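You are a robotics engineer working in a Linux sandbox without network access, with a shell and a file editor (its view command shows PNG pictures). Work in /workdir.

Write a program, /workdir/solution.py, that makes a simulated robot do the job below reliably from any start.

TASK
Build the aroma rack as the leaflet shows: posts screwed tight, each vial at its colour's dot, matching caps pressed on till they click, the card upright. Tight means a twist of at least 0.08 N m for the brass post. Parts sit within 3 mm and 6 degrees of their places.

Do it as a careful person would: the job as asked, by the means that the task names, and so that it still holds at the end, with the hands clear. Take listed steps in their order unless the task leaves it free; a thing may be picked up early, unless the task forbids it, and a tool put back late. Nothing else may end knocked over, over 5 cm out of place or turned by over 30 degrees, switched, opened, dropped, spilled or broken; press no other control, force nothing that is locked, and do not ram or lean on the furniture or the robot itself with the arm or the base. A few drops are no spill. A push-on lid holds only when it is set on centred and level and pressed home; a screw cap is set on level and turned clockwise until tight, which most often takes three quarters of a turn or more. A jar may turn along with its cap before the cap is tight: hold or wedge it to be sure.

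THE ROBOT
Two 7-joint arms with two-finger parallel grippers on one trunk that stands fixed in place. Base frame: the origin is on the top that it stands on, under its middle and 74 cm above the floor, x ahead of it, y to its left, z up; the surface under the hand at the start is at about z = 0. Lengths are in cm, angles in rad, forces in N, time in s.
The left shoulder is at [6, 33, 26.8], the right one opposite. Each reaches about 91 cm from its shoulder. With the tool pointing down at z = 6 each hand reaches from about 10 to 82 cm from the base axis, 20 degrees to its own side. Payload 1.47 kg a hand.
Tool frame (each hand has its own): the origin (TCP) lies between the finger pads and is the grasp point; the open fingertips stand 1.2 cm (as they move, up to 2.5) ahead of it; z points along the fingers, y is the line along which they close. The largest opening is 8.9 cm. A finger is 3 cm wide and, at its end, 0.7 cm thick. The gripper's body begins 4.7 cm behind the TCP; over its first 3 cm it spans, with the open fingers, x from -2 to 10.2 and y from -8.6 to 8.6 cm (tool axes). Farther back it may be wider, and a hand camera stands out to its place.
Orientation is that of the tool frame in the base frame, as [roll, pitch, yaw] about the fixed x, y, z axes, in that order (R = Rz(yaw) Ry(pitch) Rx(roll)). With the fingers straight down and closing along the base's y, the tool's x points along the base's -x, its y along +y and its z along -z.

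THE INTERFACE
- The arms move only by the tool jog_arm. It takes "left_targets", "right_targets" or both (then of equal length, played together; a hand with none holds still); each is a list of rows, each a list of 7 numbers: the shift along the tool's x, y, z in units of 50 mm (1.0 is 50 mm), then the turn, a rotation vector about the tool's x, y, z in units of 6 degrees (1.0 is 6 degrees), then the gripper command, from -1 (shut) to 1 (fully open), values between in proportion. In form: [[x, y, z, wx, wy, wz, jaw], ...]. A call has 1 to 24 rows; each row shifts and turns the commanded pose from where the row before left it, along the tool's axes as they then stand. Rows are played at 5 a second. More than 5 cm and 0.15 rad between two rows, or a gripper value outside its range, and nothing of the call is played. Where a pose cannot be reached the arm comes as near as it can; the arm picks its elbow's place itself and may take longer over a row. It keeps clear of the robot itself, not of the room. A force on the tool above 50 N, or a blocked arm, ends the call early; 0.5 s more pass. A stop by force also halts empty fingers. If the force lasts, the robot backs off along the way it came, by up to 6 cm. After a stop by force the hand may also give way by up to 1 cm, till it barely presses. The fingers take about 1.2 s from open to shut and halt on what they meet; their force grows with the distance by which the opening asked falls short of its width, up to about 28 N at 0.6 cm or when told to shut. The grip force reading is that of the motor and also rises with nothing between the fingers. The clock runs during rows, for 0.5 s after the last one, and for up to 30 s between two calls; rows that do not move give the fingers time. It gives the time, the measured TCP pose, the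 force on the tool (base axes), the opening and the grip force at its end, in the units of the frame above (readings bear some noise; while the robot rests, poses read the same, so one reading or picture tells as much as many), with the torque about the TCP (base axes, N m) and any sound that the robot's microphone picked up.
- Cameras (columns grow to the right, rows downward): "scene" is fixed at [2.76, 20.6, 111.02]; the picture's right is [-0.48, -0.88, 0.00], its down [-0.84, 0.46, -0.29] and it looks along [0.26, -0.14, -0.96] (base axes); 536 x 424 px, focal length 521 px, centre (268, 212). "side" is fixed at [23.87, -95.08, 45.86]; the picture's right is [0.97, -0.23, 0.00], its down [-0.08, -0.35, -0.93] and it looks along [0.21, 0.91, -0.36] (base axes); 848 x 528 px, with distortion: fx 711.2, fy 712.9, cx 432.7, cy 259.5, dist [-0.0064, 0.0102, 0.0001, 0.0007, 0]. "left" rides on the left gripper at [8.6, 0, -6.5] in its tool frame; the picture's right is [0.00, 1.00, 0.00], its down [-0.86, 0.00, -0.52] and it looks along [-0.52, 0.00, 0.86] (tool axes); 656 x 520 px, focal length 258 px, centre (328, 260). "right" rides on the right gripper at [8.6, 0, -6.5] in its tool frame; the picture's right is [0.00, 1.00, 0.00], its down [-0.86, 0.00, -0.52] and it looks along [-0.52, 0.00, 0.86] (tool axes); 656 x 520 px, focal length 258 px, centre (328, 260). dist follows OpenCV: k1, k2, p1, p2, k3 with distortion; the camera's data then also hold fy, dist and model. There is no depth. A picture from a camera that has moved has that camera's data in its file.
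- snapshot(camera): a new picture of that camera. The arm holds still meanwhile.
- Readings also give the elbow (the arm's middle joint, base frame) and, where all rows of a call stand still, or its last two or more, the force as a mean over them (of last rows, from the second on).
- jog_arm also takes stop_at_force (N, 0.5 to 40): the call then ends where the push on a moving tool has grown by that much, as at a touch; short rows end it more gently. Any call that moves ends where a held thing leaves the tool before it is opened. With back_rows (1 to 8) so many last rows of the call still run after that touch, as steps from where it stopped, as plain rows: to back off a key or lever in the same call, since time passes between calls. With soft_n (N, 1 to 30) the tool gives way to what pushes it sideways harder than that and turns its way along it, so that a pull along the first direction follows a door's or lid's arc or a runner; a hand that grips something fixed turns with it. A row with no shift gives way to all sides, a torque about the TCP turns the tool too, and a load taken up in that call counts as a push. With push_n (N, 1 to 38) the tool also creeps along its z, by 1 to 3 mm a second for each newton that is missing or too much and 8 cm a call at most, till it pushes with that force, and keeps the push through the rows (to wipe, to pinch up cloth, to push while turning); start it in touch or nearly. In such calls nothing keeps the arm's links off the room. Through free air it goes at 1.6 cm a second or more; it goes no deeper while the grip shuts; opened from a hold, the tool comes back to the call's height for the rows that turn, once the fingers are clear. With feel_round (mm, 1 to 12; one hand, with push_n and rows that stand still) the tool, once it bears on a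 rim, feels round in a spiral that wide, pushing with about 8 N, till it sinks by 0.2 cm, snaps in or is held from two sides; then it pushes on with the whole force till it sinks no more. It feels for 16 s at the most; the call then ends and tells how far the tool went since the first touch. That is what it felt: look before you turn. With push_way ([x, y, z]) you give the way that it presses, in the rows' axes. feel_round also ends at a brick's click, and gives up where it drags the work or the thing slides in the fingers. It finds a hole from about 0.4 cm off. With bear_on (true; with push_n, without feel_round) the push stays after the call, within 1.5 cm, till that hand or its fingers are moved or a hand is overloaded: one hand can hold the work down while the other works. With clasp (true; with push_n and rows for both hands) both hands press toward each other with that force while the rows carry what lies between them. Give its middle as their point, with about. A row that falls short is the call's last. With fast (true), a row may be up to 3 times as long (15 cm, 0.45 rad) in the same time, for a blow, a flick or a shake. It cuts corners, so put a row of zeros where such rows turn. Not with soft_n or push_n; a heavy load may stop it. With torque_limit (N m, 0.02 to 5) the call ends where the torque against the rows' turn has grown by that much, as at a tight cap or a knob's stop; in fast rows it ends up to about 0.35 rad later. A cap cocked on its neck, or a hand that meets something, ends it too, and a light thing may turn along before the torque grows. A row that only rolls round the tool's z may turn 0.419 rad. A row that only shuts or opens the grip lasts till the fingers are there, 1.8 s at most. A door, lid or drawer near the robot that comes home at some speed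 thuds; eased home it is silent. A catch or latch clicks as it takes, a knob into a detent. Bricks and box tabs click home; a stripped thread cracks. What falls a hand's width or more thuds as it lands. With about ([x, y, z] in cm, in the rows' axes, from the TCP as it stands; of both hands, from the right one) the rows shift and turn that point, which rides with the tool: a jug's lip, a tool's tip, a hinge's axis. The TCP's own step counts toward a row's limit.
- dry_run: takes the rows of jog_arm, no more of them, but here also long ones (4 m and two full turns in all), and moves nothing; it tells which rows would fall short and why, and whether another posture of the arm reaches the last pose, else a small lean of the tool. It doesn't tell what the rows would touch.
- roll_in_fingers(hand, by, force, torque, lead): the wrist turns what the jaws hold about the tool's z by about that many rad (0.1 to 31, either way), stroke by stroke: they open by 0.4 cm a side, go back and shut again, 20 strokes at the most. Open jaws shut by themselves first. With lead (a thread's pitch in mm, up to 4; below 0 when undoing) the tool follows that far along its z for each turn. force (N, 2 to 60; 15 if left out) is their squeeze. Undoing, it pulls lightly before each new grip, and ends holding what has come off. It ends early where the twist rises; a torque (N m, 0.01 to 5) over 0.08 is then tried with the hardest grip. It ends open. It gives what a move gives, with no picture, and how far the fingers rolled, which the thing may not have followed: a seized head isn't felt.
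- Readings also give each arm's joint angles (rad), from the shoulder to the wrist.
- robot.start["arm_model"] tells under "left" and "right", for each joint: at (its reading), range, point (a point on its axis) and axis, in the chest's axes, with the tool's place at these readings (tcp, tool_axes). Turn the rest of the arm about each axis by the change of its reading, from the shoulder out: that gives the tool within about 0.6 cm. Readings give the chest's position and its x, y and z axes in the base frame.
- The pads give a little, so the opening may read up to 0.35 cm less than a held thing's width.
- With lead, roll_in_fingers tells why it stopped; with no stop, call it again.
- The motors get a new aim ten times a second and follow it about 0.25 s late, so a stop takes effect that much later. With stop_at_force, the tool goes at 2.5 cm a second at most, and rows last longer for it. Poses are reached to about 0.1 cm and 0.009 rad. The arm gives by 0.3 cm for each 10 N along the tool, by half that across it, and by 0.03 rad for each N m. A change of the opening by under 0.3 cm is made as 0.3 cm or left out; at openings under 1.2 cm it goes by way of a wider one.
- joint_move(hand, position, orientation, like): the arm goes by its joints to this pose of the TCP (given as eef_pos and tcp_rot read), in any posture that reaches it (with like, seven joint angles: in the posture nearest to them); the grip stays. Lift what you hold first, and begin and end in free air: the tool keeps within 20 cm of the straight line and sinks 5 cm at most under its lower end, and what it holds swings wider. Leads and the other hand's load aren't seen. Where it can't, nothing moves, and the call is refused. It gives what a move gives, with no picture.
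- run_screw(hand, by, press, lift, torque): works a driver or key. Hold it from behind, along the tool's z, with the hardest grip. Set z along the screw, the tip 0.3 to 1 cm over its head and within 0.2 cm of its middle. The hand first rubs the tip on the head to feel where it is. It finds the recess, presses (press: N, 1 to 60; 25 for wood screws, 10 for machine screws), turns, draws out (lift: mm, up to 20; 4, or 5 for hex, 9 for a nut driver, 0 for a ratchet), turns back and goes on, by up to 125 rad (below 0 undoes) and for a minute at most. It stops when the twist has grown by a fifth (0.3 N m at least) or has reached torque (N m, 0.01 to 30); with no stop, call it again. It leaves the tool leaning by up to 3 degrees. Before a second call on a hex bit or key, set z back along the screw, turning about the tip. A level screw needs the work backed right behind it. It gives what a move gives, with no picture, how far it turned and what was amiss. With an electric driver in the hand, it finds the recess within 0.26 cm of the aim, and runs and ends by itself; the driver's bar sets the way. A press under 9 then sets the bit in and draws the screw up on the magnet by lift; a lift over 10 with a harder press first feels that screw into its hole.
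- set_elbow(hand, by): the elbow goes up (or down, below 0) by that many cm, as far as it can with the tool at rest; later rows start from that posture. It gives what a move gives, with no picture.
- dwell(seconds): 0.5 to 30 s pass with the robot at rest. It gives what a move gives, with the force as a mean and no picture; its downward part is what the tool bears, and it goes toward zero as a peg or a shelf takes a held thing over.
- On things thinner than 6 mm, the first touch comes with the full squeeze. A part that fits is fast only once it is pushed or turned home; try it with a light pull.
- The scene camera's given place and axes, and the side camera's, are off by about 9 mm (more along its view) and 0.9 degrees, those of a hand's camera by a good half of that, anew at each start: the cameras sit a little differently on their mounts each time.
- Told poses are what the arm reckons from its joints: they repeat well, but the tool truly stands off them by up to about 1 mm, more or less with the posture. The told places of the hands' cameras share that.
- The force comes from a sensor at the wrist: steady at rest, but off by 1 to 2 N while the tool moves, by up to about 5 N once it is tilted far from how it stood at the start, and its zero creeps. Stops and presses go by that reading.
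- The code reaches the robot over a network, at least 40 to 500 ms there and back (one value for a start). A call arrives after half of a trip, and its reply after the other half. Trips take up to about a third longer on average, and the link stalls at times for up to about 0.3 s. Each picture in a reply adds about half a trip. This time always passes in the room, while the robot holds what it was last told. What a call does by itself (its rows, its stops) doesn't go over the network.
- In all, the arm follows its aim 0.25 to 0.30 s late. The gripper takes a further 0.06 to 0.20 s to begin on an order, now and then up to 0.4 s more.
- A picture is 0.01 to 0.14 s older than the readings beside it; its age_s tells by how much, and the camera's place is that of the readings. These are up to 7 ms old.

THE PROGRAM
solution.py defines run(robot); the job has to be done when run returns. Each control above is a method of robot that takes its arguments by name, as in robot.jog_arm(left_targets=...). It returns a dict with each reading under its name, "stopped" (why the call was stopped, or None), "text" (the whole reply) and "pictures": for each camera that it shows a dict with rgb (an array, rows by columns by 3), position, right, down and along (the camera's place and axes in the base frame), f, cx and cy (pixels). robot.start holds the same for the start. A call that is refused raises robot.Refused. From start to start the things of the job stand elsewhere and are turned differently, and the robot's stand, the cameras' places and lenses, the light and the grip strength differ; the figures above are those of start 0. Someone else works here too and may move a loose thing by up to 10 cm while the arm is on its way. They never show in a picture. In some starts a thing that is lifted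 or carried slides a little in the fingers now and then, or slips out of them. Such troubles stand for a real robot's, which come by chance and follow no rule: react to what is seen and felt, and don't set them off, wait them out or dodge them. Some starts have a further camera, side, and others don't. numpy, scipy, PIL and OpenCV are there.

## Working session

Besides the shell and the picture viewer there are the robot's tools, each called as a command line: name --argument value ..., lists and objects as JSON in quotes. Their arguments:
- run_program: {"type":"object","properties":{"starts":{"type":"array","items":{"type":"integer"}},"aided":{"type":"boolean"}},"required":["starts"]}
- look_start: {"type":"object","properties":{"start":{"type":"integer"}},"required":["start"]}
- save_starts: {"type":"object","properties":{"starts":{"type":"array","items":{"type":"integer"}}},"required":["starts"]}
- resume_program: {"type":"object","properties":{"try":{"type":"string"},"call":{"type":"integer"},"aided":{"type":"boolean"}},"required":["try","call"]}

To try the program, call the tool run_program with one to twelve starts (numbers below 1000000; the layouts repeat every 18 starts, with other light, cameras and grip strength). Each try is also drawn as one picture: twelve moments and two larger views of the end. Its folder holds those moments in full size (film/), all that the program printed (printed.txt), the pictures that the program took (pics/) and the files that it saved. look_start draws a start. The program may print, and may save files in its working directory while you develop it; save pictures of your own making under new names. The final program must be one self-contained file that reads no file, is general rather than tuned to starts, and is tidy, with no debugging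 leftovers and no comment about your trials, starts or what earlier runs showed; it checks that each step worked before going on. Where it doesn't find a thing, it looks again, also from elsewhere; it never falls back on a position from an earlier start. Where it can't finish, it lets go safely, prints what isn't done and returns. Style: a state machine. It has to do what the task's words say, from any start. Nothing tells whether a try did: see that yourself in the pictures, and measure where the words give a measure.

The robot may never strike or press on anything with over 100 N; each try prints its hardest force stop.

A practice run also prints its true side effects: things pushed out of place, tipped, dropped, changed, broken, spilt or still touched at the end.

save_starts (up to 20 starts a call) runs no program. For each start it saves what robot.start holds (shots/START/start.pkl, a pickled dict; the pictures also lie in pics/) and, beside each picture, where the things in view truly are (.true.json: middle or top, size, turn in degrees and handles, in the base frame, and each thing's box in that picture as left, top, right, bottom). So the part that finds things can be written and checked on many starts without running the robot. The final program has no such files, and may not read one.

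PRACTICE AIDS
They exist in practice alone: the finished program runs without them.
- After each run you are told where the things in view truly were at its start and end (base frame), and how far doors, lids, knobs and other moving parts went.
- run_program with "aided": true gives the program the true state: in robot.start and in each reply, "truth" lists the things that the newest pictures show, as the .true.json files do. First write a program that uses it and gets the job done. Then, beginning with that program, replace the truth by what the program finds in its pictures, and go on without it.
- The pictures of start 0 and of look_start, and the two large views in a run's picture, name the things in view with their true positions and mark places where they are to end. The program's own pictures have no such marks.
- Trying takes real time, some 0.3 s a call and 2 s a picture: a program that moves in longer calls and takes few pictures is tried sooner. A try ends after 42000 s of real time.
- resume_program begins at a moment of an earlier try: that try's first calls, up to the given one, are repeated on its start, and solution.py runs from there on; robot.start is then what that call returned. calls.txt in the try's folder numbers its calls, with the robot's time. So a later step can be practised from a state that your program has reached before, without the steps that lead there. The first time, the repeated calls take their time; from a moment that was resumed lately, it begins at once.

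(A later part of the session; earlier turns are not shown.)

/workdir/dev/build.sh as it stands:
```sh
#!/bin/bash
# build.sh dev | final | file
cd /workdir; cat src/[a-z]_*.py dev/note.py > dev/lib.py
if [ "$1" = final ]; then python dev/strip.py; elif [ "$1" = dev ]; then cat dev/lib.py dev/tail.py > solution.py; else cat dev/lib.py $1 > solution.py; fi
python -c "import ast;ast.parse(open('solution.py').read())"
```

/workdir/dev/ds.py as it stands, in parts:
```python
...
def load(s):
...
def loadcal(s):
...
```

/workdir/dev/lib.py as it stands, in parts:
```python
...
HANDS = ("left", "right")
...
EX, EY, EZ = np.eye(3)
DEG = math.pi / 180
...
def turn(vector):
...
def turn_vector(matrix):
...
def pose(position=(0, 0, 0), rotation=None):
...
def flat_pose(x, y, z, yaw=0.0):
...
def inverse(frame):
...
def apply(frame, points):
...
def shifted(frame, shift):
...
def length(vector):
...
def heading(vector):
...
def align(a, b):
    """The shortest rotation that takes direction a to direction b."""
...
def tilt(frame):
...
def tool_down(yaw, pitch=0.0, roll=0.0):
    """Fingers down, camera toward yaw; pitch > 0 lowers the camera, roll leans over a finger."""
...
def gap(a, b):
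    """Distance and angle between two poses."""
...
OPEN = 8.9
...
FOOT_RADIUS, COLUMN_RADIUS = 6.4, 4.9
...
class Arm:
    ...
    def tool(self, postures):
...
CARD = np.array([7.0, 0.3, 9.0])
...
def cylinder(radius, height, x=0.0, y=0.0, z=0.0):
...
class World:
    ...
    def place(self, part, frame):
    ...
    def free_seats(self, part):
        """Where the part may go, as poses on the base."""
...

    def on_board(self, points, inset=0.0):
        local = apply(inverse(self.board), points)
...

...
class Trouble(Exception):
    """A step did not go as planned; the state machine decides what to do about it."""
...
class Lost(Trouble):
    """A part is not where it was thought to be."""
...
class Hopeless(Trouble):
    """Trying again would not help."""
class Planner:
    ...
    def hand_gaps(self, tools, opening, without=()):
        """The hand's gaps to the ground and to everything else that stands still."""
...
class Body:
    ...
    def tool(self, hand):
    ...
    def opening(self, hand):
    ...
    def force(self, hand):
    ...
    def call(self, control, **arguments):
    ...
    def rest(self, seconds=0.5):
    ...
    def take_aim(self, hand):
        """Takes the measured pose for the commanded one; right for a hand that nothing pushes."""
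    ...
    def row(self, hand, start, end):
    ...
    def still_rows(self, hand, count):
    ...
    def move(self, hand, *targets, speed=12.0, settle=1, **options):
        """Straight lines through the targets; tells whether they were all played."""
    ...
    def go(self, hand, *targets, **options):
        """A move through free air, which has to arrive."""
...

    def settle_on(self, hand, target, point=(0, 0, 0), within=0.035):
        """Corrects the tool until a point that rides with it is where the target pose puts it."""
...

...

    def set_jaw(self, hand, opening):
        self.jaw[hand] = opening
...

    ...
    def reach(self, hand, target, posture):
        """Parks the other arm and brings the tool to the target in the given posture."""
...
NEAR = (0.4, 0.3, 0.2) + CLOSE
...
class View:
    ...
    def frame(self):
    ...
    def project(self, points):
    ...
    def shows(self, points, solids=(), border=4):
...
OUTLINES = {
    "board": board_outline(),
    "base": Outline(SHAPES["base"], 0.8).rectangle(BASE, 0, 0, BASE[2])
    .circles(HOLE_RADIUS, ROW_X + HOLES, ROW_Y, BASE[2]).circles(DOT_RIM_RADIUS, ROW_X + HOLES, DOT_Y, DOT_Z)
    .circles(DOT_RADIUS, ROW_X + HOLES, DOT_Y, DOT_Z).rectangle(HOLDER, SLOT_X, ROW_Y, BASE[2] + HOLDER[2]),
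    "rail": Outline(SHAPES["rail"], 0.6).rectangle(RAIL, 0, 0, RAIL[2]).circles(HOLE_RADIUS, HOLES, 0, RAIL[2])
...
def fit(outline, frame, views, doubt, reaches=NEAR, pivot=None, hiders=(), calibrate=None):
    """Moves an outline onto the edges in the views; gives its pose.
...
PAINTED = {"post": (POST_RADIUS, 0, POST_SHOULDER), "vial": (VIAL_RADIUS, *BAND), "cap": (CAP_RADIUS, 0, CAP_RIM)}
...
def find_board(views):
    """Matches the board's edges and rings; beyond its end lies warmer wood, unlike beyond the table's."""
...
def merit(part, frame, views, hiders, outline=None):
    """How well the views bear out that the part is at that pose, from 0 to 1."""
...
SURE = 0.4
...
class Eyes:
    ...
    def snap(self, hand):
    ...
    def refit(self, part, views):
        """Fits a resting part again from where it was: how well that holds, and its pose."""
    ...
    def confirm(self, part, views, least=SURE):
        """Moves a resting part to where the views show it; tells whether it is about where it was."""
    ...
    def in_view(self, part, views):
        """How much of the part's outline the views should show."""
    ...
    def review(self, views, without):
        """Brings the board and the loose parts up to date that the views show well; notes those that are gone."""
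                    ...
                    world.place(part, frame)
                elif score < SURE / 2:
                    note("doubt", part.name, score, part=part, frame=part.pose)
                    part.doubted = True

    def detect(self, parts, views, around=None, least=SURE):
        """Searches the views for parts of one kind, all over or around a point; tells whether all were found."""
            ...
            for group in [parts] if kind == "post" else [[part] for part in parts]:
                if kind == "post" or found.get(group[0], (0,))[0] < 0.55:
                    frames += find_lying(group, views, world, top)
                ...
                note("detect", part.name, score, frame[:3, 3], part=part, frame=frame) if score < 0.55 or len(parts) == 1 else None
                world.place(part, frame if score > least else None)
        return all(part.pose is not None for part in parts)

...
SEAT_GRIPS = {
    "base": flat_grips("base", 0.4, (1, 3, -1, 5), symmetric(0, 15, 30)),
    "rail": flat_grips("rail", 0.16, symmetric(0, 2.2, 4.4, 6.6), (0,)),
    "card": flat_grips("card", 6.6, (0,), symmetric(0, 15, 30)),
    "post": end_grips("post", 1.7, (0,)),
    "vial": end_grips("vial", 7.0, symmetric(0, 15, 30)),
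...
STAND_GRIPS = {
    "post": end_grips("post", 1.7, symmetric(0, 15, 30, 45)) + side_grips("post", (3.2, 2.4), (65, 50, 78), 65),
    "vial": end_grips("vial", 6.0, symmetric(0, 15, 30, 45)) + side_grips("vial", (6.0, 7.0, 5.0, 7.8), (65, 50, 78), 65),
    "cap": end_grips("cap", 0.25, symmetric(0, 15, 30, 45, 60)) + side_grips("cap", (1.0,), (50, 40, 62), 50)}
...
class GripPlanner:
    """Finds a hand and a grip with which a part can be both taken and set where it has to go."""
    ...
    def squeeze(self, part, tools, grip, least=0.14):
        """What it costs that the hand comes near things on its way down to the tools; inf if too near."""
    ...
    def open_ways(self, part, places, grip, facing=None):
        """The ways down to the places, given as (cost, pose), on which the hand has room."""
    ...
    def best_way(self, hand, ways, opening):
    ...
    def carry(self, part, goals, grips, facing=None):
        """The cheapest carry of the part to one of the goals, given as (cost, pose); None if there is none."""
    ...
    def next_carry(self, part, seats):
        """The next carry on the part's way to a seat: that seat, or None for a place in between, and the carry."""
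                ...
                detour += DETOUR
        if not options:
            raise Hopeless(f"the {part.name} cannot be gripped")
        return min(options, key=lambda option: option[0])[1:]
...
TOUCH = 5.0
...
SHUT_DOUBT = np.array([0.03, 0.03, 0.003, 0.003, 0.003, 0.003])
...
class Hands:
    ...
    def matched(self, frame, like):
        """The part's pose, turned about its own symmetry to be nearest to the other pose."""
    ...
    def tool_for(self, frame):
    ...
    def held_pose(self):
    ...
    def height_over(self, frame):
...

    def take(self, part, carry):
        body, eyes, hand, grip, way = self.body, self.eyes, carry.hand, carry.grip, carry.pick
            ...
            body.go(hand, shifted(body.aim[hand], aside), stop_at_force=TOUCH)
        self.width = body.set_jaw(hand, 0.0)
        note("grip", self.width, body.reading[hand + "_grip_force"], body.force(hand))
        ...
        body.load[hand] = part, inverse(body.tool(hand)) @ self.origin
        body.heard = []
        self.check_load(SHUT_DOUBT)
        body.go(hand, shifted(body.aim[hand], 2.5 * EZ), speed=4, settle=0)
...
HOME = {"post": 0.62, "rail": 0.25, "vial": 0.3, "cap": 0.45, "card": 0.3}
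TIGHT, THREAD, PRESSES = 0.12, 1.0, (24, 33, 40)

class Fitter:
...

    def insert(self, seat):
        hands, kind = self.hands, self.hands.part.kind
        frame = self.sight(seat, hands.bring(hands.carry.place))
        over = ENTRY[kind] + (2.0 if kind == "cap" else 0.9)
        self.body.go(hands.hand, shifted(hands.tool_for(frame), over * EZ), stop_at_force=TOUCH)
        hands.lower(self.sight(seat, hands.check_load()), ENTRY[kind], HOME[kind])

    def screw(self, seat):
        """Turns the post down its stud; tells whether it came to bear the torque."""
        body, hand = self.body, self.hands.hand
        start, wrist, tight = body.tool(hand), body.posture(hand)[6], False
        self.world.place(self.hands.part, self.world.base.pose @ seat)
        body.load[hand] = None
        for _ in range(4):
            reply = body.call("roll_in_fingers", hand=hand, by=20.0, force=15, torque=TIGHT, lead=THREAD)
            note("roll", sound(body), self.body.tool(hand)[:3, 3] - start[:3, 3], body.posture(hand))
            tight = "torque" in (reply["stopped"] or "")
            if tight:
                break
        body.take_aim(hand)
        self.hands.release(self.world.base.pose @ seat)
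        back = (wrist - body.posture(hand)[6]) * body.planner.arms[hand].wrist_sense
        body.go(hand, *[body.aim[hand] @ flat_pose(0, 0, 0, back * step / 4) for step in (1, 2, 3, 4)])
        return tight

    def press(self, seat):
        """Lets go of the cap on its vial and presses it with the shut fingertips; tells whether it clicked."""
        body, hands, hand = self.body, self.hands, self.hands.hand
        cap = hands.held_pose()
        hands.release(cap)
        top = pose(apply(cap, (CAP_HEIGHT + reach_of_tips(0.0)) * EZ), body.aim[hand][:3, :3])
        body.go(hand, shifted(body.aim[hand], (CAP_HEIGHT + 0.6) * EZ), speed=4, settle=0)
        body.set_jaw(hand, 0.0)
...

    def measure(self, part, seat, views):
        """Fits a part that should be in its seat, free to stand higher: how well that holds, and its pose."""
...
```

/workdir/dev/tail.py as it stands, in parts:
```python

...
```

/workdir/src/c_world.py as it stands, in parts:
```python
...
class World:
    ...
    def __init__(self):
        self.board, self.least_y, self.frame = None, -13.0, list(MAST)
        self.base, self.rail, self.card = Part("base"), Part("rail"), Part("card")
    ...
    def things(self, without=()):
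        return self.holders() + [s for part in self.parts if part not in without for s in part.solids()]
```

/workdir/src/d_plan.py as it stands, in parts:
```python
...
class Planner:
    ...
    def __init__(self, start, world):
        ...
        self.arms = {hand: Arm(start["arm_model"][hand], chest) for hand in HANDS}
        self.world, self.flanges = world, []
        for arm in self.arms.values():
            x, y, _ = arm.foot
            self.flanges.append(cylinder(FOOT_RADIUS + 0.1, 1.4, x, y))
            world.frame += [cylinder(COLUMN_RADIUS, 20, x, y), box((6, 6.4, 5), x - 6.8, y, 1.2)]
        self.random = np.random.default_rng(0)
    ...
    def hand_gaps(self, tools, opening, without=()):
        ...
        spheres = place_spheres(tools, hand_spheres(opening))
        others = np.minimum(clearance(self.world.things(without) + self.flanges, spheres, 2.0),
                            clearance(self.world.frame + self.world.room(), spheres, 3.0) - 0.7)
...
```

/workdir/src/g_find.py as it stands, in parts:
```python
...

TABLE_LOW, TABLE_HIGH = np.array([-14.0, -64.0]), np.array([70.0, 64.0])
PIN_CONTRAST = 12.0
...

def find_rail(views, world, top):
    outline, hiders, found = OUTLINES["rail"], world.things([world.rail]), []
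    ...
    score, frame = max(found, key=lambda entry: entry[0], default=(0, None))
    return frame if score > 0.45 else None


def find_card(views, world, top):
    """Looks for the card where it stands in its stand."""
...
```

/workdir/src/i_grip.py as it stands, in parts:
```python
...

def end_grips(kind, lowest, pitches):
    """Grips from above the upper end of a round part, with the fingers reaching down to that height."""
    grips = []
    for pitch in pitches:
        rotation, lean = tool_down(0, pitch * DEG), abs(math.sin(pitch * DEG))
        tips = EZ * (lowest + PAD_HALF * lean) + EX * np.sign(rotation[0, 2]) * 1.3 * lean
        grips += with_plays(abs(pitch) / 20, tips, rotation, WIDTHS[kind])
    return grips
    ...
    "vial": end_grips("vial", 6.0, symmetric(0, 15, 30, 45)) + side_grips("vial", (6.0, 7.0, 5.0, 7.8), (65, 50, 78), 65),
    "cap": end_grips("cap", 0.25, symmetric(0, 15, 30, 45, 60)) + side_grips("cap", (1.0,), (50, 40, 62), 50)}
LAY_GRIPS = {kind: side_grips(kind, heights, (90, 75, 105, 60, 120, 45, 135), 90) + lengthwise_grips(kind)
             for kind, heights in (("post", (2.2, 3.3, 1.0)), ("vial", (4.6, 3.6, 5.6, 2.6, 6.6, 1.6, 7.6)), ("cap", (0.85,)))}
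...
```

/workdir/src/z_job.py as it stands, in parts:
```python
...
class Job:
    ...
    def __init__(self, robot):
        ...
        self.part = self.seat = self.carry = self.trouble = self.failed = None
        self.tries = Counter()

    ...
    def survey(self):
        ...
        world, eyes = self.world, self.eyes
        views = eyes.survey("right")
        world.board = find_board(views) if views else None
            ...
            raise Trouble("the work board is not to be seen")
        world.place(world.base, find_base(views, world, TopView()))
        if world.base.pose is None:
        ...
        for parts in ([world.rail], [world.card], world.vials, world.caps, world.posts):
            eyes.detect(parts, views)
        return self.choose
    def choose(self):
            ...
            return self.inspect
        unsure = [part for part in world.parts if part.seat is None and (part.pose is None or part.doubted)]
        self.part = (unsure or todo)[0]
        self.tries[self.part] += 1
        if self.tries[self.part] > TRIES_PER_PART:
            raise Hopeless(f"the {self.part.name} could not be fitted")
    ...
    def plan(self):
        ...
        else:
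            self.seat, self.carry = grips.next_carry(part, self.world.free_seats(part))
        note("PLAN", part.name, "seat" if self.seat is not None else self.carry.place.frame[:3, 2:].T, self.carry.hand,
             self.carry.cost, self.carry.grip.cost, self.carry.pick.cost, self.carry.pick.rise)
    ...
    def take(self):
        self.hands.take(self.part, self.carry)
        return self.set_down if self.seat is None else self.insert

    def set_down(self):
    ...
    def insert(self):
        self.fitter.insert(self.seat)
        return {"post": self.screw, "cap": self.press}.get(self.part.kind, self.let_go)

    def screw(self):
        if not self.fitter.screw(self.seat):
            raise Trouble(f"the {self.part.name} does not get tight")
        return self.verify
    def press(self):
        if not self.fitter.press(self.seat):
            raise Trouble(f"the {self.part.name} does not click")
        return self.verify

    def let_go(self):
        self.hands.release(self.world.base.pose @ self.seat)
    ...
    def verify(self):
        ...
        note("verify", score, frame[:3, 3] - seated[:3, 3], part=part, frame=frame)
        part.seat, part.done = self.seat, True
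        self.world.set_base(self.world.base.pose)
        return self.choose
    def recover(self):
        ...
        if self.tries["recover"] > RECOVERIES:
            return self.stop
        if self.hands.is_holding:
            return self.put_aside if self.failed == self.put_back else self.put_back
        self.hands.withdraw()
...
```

View /workdir/v/a.png

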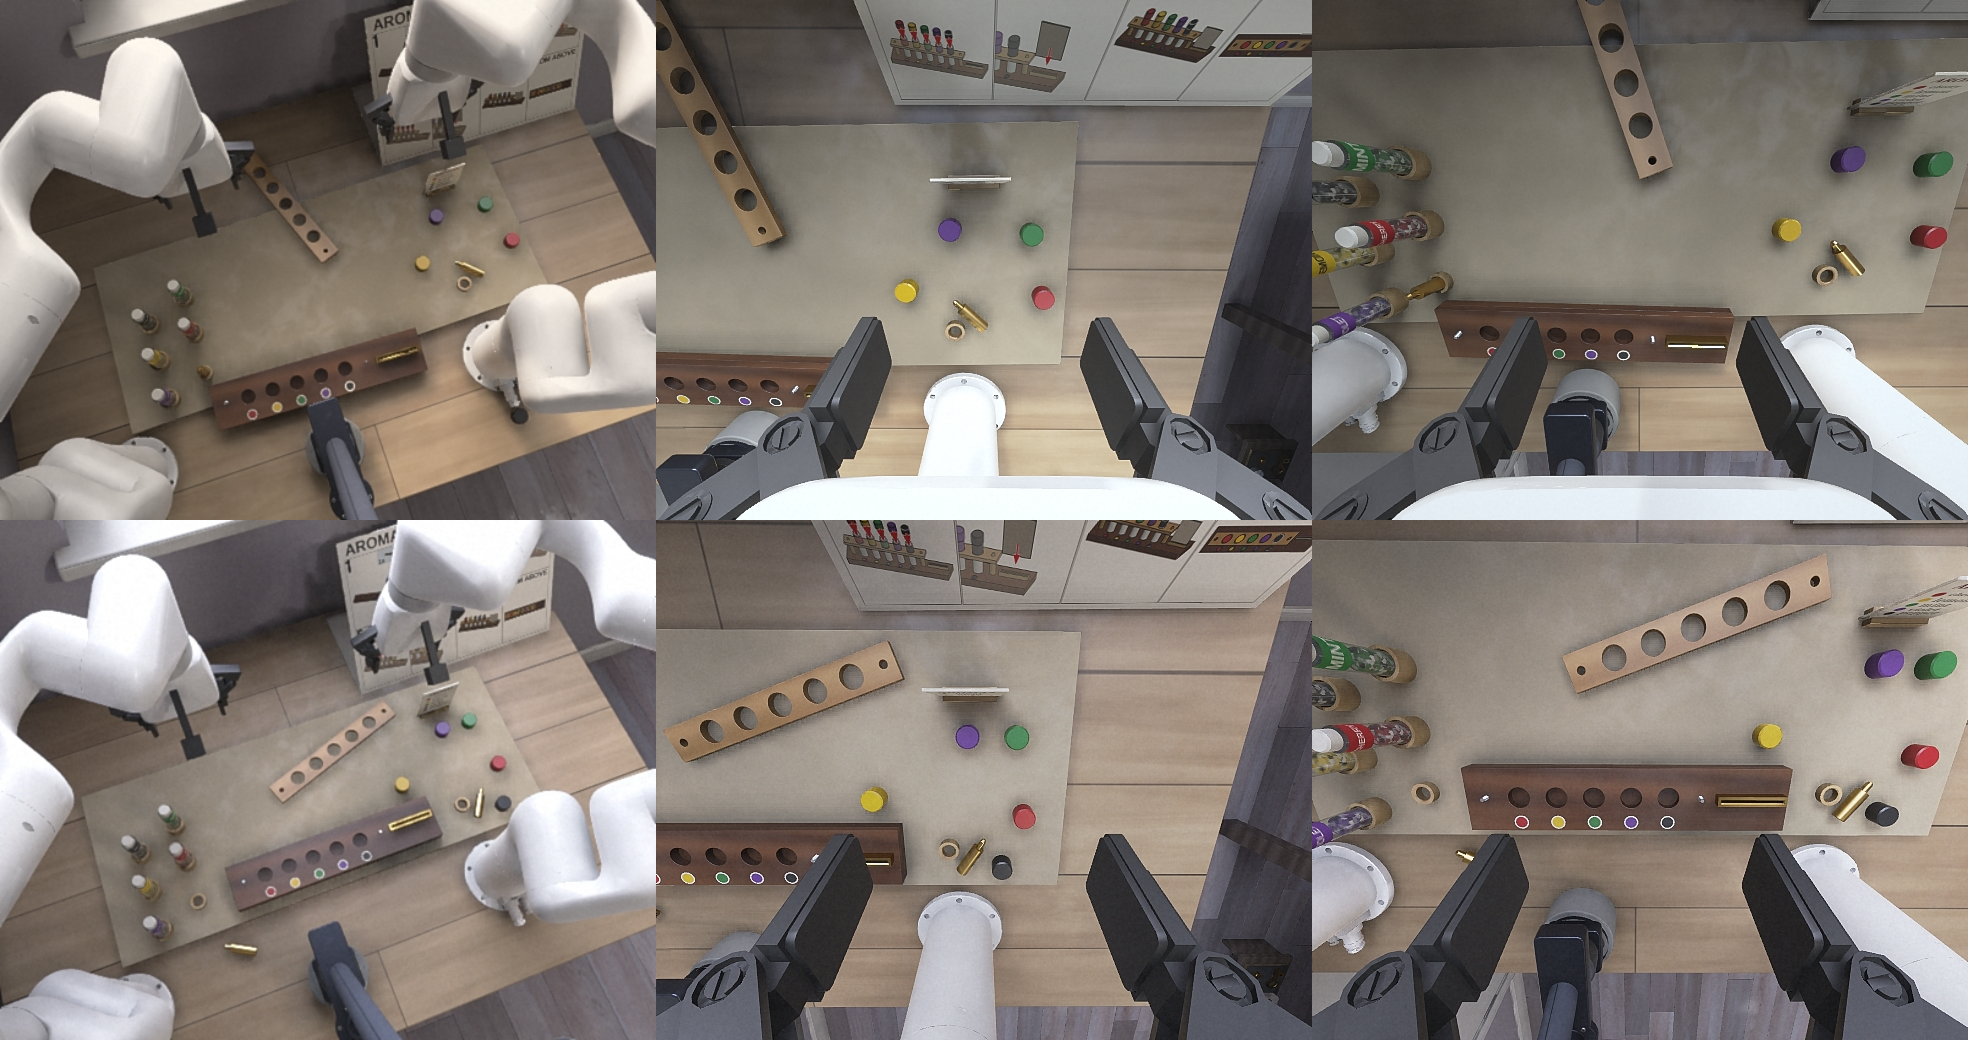

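```bash
cd /workdir; cat > dev/t25.py <<'EOF'
from t15 import *
w,pl=world_of(12); gp=GripPlanner(pl); print(w.rail.pose, w.base.pose)
for p,s in zip(w.posts,w.free_seats(w.posts[0])): p.seat=s; p.pose=w.base.pose@s
seat=w.free_seats(w.rail)[0]
for g in SEAT_GRIPS['rail'][:6]:
    a=gp.open_ways(w.rail,[(0,w.rail.pose)],g); b=gp.open_ways(w.rail,[(0,w.base.pose@seat)],g)
    print(len(a),len(b),pl.hand_gaps((w.rail.pose@g.tool)[None],g.width,[w.rail]),pl.hand_gaps((w.rail.pose@g.tool)[None],g.opening,[w.rail]))
w,pl=world_of(6); gp=GripPlanner(pl); cap=w.caps[4]
for g in STAND_GRIPS['cap']:
    a=gp.open_ways(cap,[(0,cap.pose)],g)
    print(round(g.cost,1),g.tool[:3,2],g.opening,len(a),[round(heading(x.tool[:3,2])/DEG) for x in a],[round(gp.best_way(h,a,g.opening).cost,1) for h in HANDS] if a else '')
EOF
cd dev; python t25.py
```

```text
[[ -0.34  -0.94  -0.    38.13]
 [  0.94  -0.34  -0.01 -13.67]
 [  0.    -0.01   1.     0.76]
 [  0.     0.     0.     1.  ]] [[ 0.    1.    0.   19.54]
 [-1.    0.   -0.   -6.87]
 [-0.   -0.    1.    0.89]
 [ 0.    0.    0.    1.  ]]
0 2 (array([0.]), array([2.])) (array([0.23]), array([2.]))
0 2 (array([0.]), array([2.])) (array([0.07]), array([2.]))
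0 2 (array([0.]), array([2.])) (array([0.23]), array([2.]))
0 2 (array([0.]), array([2.])) (array([0.07]), array([2.]))
0 2 (array([0.01]), array([2.])) (array([0.24]), array([2.]))
0 2 (array([0.01]), array([2.])) (array([0.08]), array([2.]))
0.0 [ 0.  0. -1.] 4.26 0 [] 
0.9 [ 0.  0. -1.] 3.2600000000000002 0 [] 
0.8 [-0.26  0.   -0.97] 4.26 0 [] 
1.6 [-0.26  0.   -0.97] 3.2600000000000002 0 [] 
0.8 [ 0.26  0.   -0.97] 4.26 0 [] 
1.6 [ 0.26  0.   -0.97] 3.2600000000000002 0 [] 
1.5 [-0.5   0.   -0.87] 4.26 0 [] 
2.4 [-0.5   0.   -0.87] 3.2600000000000002 0 [] 
1.5 [ 0.5   0.   -0.87] 4.26 0 [] 
2.4 [ 0.5   0.   -0.87] 3.2600000000000002 0 [] 
2.2 [-0.71  0.   -0.71] 4.26 0 [] 
3.1 [-0.71  0.   -0.71] 3.2600000000000002 0 [] 
2.2 [ 0.71  0.   -0.71] 4.26 0 [] 
3.1 [ 0.71  0.   -0.71] 3.2600000000000002 0 [] 
3.0 [-0.87  0.   -0.5 ] 4.26 0 [] 
3.9 [-0.87  0.   -0.5 ] 3.2600000000000002 0 [] 
3.0 [ 0.87  0.   -0.5 ] 4.26 0 [] 
3.9 [ 0.87  0.   -0.5 ] 3.2600000000000002 0 [] 
0.0 [-0.77  0.   -0.64] 4.26 0 [] 
0.9 [-0.77  0.   -0.64] 3.2600000000000002 0 [] 
0.0 [ 0.77  0.   -0.64] 4.26 0 [] 
0.9 [ 0.77  0.   -0.64] 3.2600000000000002 0 [] 
1.1 [-0.77  0.   -0.64] 4.26 0 [] 
2.0 [-0.77  0.   -0.64] 3.2600000000000002 0 [] 
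1.1 [ 0.77  0.   -0.64] 4.26 0 [] 
2.0 [ 0.77  0.   -0.64] 3.2600000000000002 0 [] 
0.4 [-0.64  0.   -0.77] 4.26 0 [] 
1.3 [-0.64  0.   -0.77] 3.2600000000000002 0 [] 
0.4 [ 0.64  0.   -0.77] 4.26 0 [] 
1.3 [ 0.64  0.   -0.77] 3.2600000000000002 0 [] 
1.5 [-0.64  0.   -0.77] 4.26 0 [] 
2.4 [-0.64  0.   -0.77] 3.2600000000000002 0 [] 
1.5 [ 0.64  0.   -0.77] 4.26 0 [] 
2.4 [ 0.64  0.   -0.77] 3.2600000000000002 0 [] 
0.5 [-0.88  0.   -0.47] 4.26 0 [] 
1.4 [-0.88  0.   -0.47] 3.2600000000000002 0 [] 
0.5 [ 0.88  0.   -0.47] 4.26 0 [] 
1.4 [ 0.88  0.   -0.47] 3.2600000000000002 0 [] 
1.6 [-0.88  0.   -0.47] 4.26 0 [] 
2.5 [-0.88  0.   -0.47] 3.2600000000000002 0 [] 
1.6 [ 0.88  0.   -0.47] 4.26 0 [] 
2.5 [ 0.88  0.   -0.47] 3.2600000000000002 0 [] 
```

```bash
cd /workdir; python - <<'EOF'
import sys; sys.path.insert(0,'dev')
from t15 import *
import viz
ims=[]
st=pickle.load(open('shots/6/start.pkl','rb'))
for cam in ('scene','side'):
    p=st['pictures'][cam]; uv=viz.proj(p,[-2,-33,2]); print(cam,uv,p['position'])
    ims.append(cv2.resize(cv2.getRectSubPix(np.ascontiguousarray(p['rgb'][:,:,::-1]),(110,110) if cam=='scene' else (220,220),tuple(map(float,uv))),(550,550),interpolation=cv2.INTER_CUBIC))
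allv,truth,w,start=loadcal(6)
for v in allv:
    if v.shows(np.array([[-5,-32.4,1.8]]),[cylinder(4.9,20,6,-33)])[0]:
        ims.append(cv2.resize(cv2.getRectSubPix(np.ascontiguousarray(v.raw[:,:,::-1]),(110,110),tuple(map(float,v.project(np.array([-3,-32.4,1.8]))))),(550,550),interpolation=cv2.INTER_CUBIC))
cv2.imwrite('/workdir/v/a.png',tile(ims[:6],3))
EOF
```

```text
scene [420.15 325.66] [  0.23   0.37 110.65]
side [255.06 312.36] [  35.75 -108.72   47.02]
```

View /workdir/v/a.png

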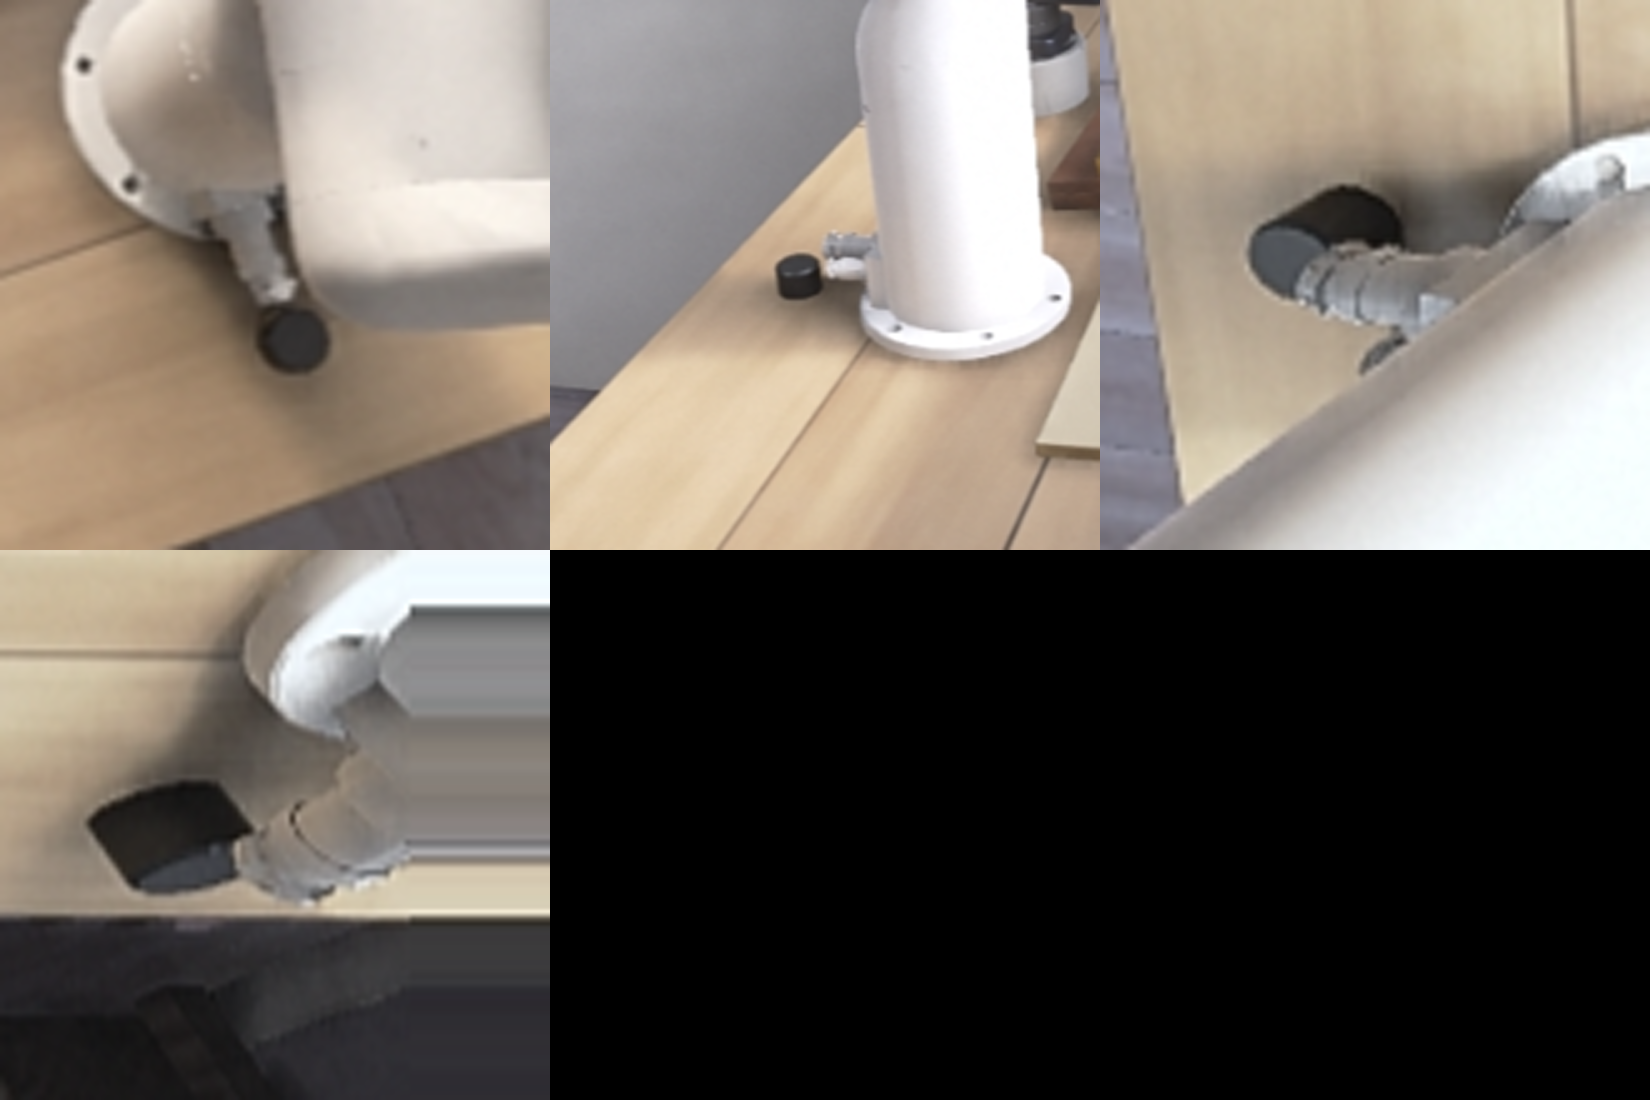

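```bash
cd /workdir; python - <<'EOF'
def sub(p,a,b,n=1):
    s=open(p).read(); assert a in s,(p,a); open(p,'w').write(s.replace(a,b,n))
# rail rests on the floor
sub('src/g_find.py','''def find_rail(views, world, top):''','''def bedded(part, frame, world):
    """A flat part's pose, with the fit's small errors of height and tilt taken out."""
    under = apply(frame, COVERS[part.kind][:, :3]) - COVERS[part.kind][:, 3:] * EZ
    floors, floor = world.floor(under), float(world.floor(frame[:3, 3]))
    if floors.max() == floor and np.abs(under[:, 2] - floor).max() < 0.4:
        return pose((*frame[:2, 3], floor), align(frame[:3, 2], EZ) @ frame[:3, :3])
    return shifted(frame, max(0.0, (floors - under[:, 2]).max()) * EZ)


def find_rail(views, world, top):''')
sub('src/g_find.py','''    return frame if score > 0.45 else None


def find_card''','''    return bedded(world.rail, frame, world) if score > 0.45 else None


def find_card''')
sub('src/g_find.py','np.array([-14.0, -64.0]), np.array([70.0, 64.0])','np.array([-14.0, -68.0]), np.array([76.0, 70.0])')
# plugs
sub('src/d_plan.py','''            self.flanges.append(cylinder(FOOT_RADIUS + 0.1, 1.4, x, y))
            world.frame += [cylinder(COLUMN_RADIUS, 20, x, y), box((6, 6.4, 5), x - 6.8, y, 1.2)]''','''            self.feet += [cylinder(FOOT_RADIUS + 0.1, 1.4, x, y), box((6, 6.4, 5), x - 6.7, y, 1.2)]
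            world.frame.append(cylinder(COLUMN_RADIUS, 20, x, y))''')
sub('src/d_plan.py','self.world, self.flanges = world, []','self.world = world')
sub('src/d_plan.py','self.feet +=','world.feet +=')
sub('src/d_plan.py','self.world.things(without) + self.flanges','self.world.things(without)')
sub('src/c_world.py','self.board, self.least_y, self.frame = None, -13.0, list(MAST)','self.board, self.least_y, self.frame, self.feet = None, -13.0, list(MAST), []')
sub('src/c_world.py','return self.holders() + [s for','return self.feet + self.holders() + [s for')
sub('src/i_grip.py','''def end_grips(kind, lowest, pitches):
    """Grips from above the upper end of a round part, with the fingers reaching down to that height."""
    grips = []
    for pitch in pitches:
        rotation, lean = tool_down(0, pitch * DEG), abs(math.sin(pitch * DEG))
        tips = EZ * (lowest + PAD_HALF * lean) + EX * np.sign(rotation[0, 2]) * 1.3 * lean
        grips += with_plays(abs(pitch) / 20, tips, rotation, WIDTHS[kind])''','''def end_grips(kind, lowest, pitches, short=0.0):
    """Grips from above the upper end of a round part, down to that height and so far short of its axis."""
    grips = []
    for pitch in pitches:
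        rotation, lean = tool_down(0, pitch * DEG), abs(math.sin(pitch * DEG))
        tips = EZ * (lowest + PAD_HALF * lean) + EX * np.sign(rotation[0, 2]) * (1.3 * lean - short)
        grips += with_plays(abs(pitch) / 20 + 2 * short, tips, rotation, WIDTHS[kind])''')
sub('src/i_grip.py','''side_grips("cap", (1.0,), (50, 40, 62), 50)}''','''side_grips("cap", (1.0,), (50, 40, 62), 50)
    + end_grips("cap", 0.2, symmetric(2, 12, 22, 32), 0.9)}''')
EOF
dev/build.sh dev; cd dev; cat > t25.py <<'EOF'
from t15 import *
w,pl=world_of(6); gp=GripPlanner(pl); cap=w.caps[4]
for g in STAND_GRIPS['cap']:
    a=gp.open_ways(cap,[(0,cap.pose)],g)
    if a:
        b=gp.best_way('right',a,g.opening)
        print(round(g.cost,1),g.tool[:3,2],g.opening,len(a),[round(heading(x.tool[:3,2])/DEG) for x in a],round(b.cost,1),b.posture,b.rise)
        if b.cost<np.inf:
            try: print(pl.route('right',np.array([0.63,-0.58,0,2.58,0.27,1.05,-1.24]),b.posture,g.opening,None,PARKED))
            except Trouble as t: print(t)
EOF
python t25.py
```

```text
1.9 [-0.03  0.   -1.  ] 4.26 1 [0] inf [0. 0. 0. 0. 0. 0. 0.] 9.0
2.8 [-0.03  0.   -1.  ] 3.2600000000000002 1 [0] inf [0. 0. 0. 0. 0. 0. 0.] 9.0
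2.4 [-0.21  0.   -0.98] 4.26 1 [0] inf [0. 0. 0. 0. 0. 0. 0.] 9.0
3.3 [-0.21  0.   -0.98] 3.2600000000000002 1 [0] inf [0. 0. 0. 0. 0. 0. 0.] 9.0
2.9 [-0.37  0.   -0.93] 4.26 1 [0] 1.7 [ 2.91 -0.85  0.22  2.99  0.13  1.38 -0.16] 9.0
[array([ 1.95, -0.83, -1.45,  2.96,  0.15,  1.6 , -0.72]), array([ 2.91, -0.85,  0.22,  2.99,  0.13,  1.38, -0.16])]
3.8 [-0.37  0.   -0.93] 3.2600000000000002 1 [0] 1.8 [ 2.91 -0.85  0.22  2.99  0.13  1.38 -0.16] 9.0
[array([ 1.28, -0.64, -0.31,  2.96,  0.46,  1.41, -0.92]), array([ 2.91, -0.85,  0.22,  2.99,  0.13,  1.38, -0.16])]
3.4 [-0.53  0.   -0.85] 4.26 1 [0] 1.6 [ 2.91 -0.58  0.21  2.88  0.08  1.4  -0.12] 9.0
[array([ 1.42, -0.86,  0.16,  2.94,  0.16,  1.3 , -0.88]), array([ 2.91, -0.58,  0.21,  2.88,  0.08,  1.4 , -0.12])]
4.3 [-0.53  0.   -0.85] 3.2600000000000002 1 [0] 1.7 [ 2.91 -0.58  0.21  2.88  0.08  1.4  -0.12] 9.0
[array([ 0.22, -0.79,  0.28,  2.96,  0.29,  1.43, -1.23]), array([ 2.91, -0.58,  0.21,  2.88,  0.08,  1.4 , -0.12])]
3.4 [ 0.53  0.   -0.85] 4.26 1 [0] 3.6 [ 2.68 -0.63  0.46  2.87  0.18  1.41  2.9 ] 9.0
[array([ 1.32, -0.97, -0.02,  2.67, -0.07,  1.31, -0.17]), array([ 2.68, -0.63,  0.46,  2.87,  0.18,  1.41,  2.9 ])]
4.3 [ 0.53  0.   -0.85] 3.2600000000000002 1 [0] 3.8 [ 2.68 -0.63  0.46  2.87  0.18  1.41  2.9 ] 9.0
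[array([ 1.32, -0.77, -0.17,  2.89,  0.13,  1.32,  0.63]), array([ 2.68, -0.63,  0.46,  2.87,  0.18,  1.41,  2.9 ])]
```

```bash
cd /workdir; cat > dev/ed.py <<'EOF'
def sub(p,a,b,n=1):
    p='/workdir/src/'+p+'.py'; s=open(p).read(); assert a in s,(p,a); open(p,'w').write(s.replace(a,b,n))
def cut(p,a,z,b):
    """replace from a up to (not including) z"""
    p='/workdir/src/'+p+'.py'; s=open(p).read(); i=s.index(a); j=s.index(z,i+1) if z else len(s); open(p,'w').write(s[:i]+b+s[j:])
EOF
cd dev; python - <<'EOF'
from ed import *
cut('e_body','    def settle_on(','    def set_jaw(','')
cut('j_hands','    def take(self, part, carry):','        self.width = body.set_jaw(hand, 0.0)','''    def approach(self, part, carry):
        """Brings the open fingers down around the part, having looked again where it is."""
        body, eyes, hand, grip, way = self.body, self.eyes, carry.hand, carry.grip, carry.pick
        self.part, self.carry, self.hand = part, carry, hand
        self.grips.avoid.append(way.tool)
        body.reach(hand, shifted(way.tool, way.rise * EZ), way.posture)
        body.set_jaw(hand, OPEN)
        views = [eyes.snap(hand)]
        eyes.review(views, [part])
        if not eyes.confirm(part, views, SURE / 2 if part.kind in PAINTED else SURE):
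            raise Lost(part, "is not at its place")
        tool = self.matched(part.pose, way.frame) @ grip.tool
        if self.grips.squeeze(part, tool[None], grip, 0.04)[0] == np.inf:
            raise Trouble(f"the {part.name} needs another grip")
        body.jaw[hand] = grip.opening
        body.go(hand, shifted(tool, way.rise * EZ), speed=6, settle=5)
        body.retreat[hand] = body.aim[hand]
        if not body.move(hand, tool, stop_at_force=TOUCH):
            note("touched", body.tool(hand)[:3, 3] - tool[:3, 3], sound(body))
            if not body.reading["stopped"] or gap(body.tool(hand), tool)[0] > 0.25:
                raise Lost(part, "could not be reached")
            body.go(hand, shifted(body.aim[hand], 0.08 * EZ))
        close = [eyes.snap(hand)]
        if eyes.in_view(part, close) > 0.25:
            if eyes.refit(part, close)[0] < SURE / 3 or not eyes.confirm(part, views + close, SURE / 2):
                raise Lost(part, "has left its place")
        self.origin = self.matched(part.pose, way.frame)
        aside = (self.origin @ grip.tool - body.tool(hand))[:3, 3] * (1, 1, 0)
        if length(aside) > 0.05:
            body.go(hand, shifted(body.aim[hand], aside), stop_at_force=TOUCH)
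        body.heard = []

    def lift(self):
        """Shuts the fingers on the part and raises it clear of the things around."""
        body, part, hand, grip = self.body, self.part, self.hand, self.carry.grip
''')
sub('j_hands','''        body.heard = []
        self.check_load(SHUT_DOUBT)''','''        self.check_load(SHUT_DOUBT)''')
sub('c_world','''    def on_board(self''','''    def seat_under(self, part):
        """The free seat in which the part stands already, if there is one."""
        for seat in self.free_seats(part):
            off = inverse(self.base.pose @ seat) @ part.pose
            if length(off[:2, 3]) < 0.35 and off[2, 3] < 0.7 and tilt(off) < 7 * DEG:
                return seat
        return None

    def on_board(self''')
cut('k_fit','    def insert(self, seat):','    def screw(self','''    def insert(self, seat):
        hands, kind = self.hands, self.hands.part.kind
        frame = self.sight(seat, hands.bring(hands.carry.place))
        over = ENTRY[kind] + (2.0 if kind == "cap" else 0.9)
        self.body.go(hands.hand, shifted(hands.tool_for(frame), over * EZ), stop_at_force=TOUCH)
        frame = self.sight(seat, hands.check_load())
        if kind == "post":
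            hands.lower(frame, ENTRY[kind], ON_POINT)
            if self.coax(frame):
                return
            self.body.go(hands.hand, shifted(self.body.aim[hands.hand], 0.9 * EZ), speed=3, stop_at_force=TOUCH)
            frame = self.sight(seat, hands.check_load())
        hands.lower(frame, ENTRY[kind], HOME[kind])

    def coax(self, frame):
        """Works a post that has caught on the point of its stud down onto it; tells whether it went."""
        body, hands, hand = self.body, self.hands, self.hands.hand
        for way in (0, 1, 0, 1) if hands.part.name == "post 1" else (1, 0, 1, 0):
            if hands.height_over(frame) < HOME["post"]:
                break
            before = body.tool(hand)
            if way:
                rows = [body.row(hand, np.eye(4), flat_pose(0, 0, 0, sense * 0.08)) for sense in [1] * 5 + [-1] * 10 + [1] * 5]
                body.call("jog_arm", **{hand + "_targets": rows}, push_n=7, soft_n=2)
            else:
                body.call("jog_arm", **{hand + "_targets": body.still_rows(hand, 4)}, push_n=9, feel_round=2)
            body.take_aim(hand)
            hands.feel_load()
            note("coax", way, hands.height_over(frame), (inverse(before) @ body.tool(hand))[:3, 3], body.force(hand), sound(body))
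        return hands.height_over(frame) < HOME["post"]

''')
sub('k_fit','TIGHT, THREAD, PRESSES =','ON_POINT, UPRIGHT = 0.96, 1.4 * DEG\nTIGHT, THREAD, PRESSES =')
sub('k_fit','''        cap = hands.held_pose()
''','''        cap = hands.held_pose() if hands.is_holding else hands.part.pose
''')
sub('k_fit','''    def measure(self, part, seat, views):''','''    def steady(self, seat):
        """Lets go of the card in its slot and rights it between the barely open fingers while it leans."""
        body, hands, hand = self.body, self.hands, self.hands.hand
        frame = hands.matched(self.world.base.pose @ seat, hands.carry.place.frame)
        hands.release(frame)
        for attempt in range(7):
            body.rest()
            lean = self.lean(seat, [self.eyes.snap(hand)])
            if abs(lean) < UPRIGHT:
                return
            if attempt:
                body.go(hand, shifted(body.aim[hand], math.copysign(0.06, lean) * frame[:3, 1]), speed=1)
            body.set_jaw(hand, CARD[1] + 0.06)
            note("guided", body.opening(hand))
            body.rest(1.0)
            body.set_jaw(hand, hands.carry.grip.opening)

    def lean(self, seat, views):
        """By what angle about its lower edge the card leans in the slot."""
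        card, frame = self.world.card, self.world.base.pose @ seat
        hiders, doubt = self.world.things([card]), np.array([0.15, 0.03, 0.02, 0.05, 0.003, 0.01])
        fits = [fit(OUTLINES["card"], frame @ pose(rotation=turn(EX * angle * DEG)), views, doubt, NEAR, frame, hiders)
                for angle in symmetric(0, 2.5, 5)]
        best = max(fits, key=lambda found: merit(card, found, views, hiders))
        note("lean", turn_vector(frame[:3, :3].T @ best[:3, :3])[0] / DEG, merit(card, best, views, hiders), part=card, frame=best)
        return turn_vector(frame[:3, :3].T @ best[:3, :3])[0]

    def measure(self, part, seat, views):''')
cut('z_job','        views = eyes.survey("right")','        world.place(world.base, find_base','''        world.board, views = None, eyes.survey("right")
        world.board = guess = find_board(views) if views else None
        views += eyes.survey("left")
        world.board = find_board(views) if views else None
        if world.board is None:
            raise Trouble("the work board is not to be seen")
        if guess is None or gap(guess, world.board)[0] > 3:
            views += eyes.survey("left")
''')
sub('z_job','eyes.detect(parts, views)','eyes.detect(parts, views, fallen=parts is world.posts)')
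sub('h_eyes','around=None, least=SURE):','around=None, fallen=True):')
sub('h_eyes','''if kind == "post" or found.get(group[0], (0,))[0] < 0.55:''','''if fallen and (kind == "post" or found.get(group[0], (0,))[0] < 0.55):''')
sub('h_eyes','frame if score > least else None)\n        return all','frame if score > SURE else None)\n        return all')
cut('z_job','        unsure = [part for','        self.tries[self.part] += 1','''        unsure = [part for part in world.parts if part.seat is None and (part.pose is None or part.doubted)]
        alike = [part for part in todo if part.kind == todo[0].kind]
        self.part = unsure[0] if unsure else min(alike, key=self.hemmed_in.count)
''')
sub('z_job','self.tries = Counter()','self.tries, self.hemmed_in = Counter(), []')
cut('z_job','        else:\n            self.seat, self.carry = grips.next_carry','        note("PLAN"','''        elif self.world.seat_under(part) is not None:
            self.seat = self.world.seat_under(part)
            self.carry = grips.carry(part, [(0.0, part.pose)], SEAT_GRIPS[part.kind])
            if self.carry is None:
                raise Hopeless(f"the {part.name} cannot be reached in its seat")
            return self.revisit
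        else:
            self.seat, self.carry = grips.next_carry(part, self.world.free_seats(part))
            if self.carry is None:
                self.hemmed_in.append(part)
                if self.hemmed_in.count(part) > 1:
                    raise Hopeless(f"the {part.name} cannot be gripped")
                return self.choose
''')
cut('i_grip','        if not options:\n            raise Hopeless',None,'''        return min(options, key=lambda option: option[0], default=(0, None, None))[1:]
''')
sub('z_job','''        self.hands.take(self.part, self.carry)
        return self.set_down if self.seat is None else self.insert
''','''        self.hands.approach(self.part, self.carry)
        self.hands.lift()
        return self.set_down if self.seat is None else self.insert

    def revisit(self):
        """Goes back to a part that stands in its seat but is not yet as it should be."""
        note("REVISIT", self.part.name)
        self.hands.approach(self.part, self.carry)
        return self.fastening()

    def fastening(self):
        return {"post": self.screw, "cap": self.press, "card": self.steady}.get(self.part.kind, self.let_go)
''')
sub('z_job','''        return {"post": self.screw, "cap": self.press}.get(self.part.kind, self.let_go)
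''','''        return self.fastening()
''')
sub('z_job','raise Trouble(f"the {self.part.name} does not get tight")','raise Lost(self.part, "does not get tight")')
sub('z_job','raise Trouble(f"the {self.part.name} does not click")','raise Lost(self.part, "does not click")')
sub('z_job','''    def let_go(self):''','''    def steady(self):
        self.fitter.steady(self.seat)
        return self.verify

    def let_go(self):''')
sub('z_job','''        part.seat, part.done = self.seat, True
''','''        if score < SURE / 2:
            raise Lost(part, "has not stayed in its seat")
        part.seat, part.done = self.seat, True
''')
sub('z_job','''        return self.stop

    def stop''','''        self.fitter.lean(world.card.seat, views)
        return self.stop

    def stop''')
EOF
cd ..; dev/build.sh dev; grep -n "def plan" -A32 src/z_job.py
```

```text
76:    def plan(self):
77-        part, grips = self.part, self.hands.grips
78-        if part.kind in PAINTED and is_lying(part.pose) and not self.eyes.study(part):
79-            return self.choose
80-        if part is self.world.base:
81-            self.seat, self.carry = None, grips.base_carry()
82-            if self.carry is None:
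83-                part.done = True
84-                return self.choose
85-        elif self.world.seat_under(part) is not None:
86-            self.seat = self.world.seat_under(part)
87-            self.carry = grips.carry(part, [(0.0, part.pose)], SEAT_GRIPS[part.kind])
88-            if self.carry is None:
89-                raise Hopeless(f"the {part.name} cannot be reached in its seat")
90-            return self.revisit
91-        else:
92-            self.seat, self.carry = grips.next_carry(part, self.world.free_seats(part))
93-            if self.carry is None:
94-                self.hemmed_in.append(part)
95-                if self.hemmed_in.count(part) > 1:
96-                    raise Hopeless(f"the {part.name} cannot be gripped")
97-                return self.choose
98-        note("PLAN", part.name, "seat" if self.seat is not None else self.carry.place.frame[:3, 2:].T, self.carry.hand,
99-             self.carry.cost, self.carry.grip.cost, self.carry.pick.cost, self.carry.pick.rise)
100-        return self.take
101-
102-    def take(self):
103-        self.hands.approach(self.part, self.carry)
104-        self.hands.lift()
105-        return self.set_down if self.seat is None else self.insert
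106-
107-    def revisit(self):
108-        """Goes back to a part that stands in its seat but is not yet as it should be."""
```

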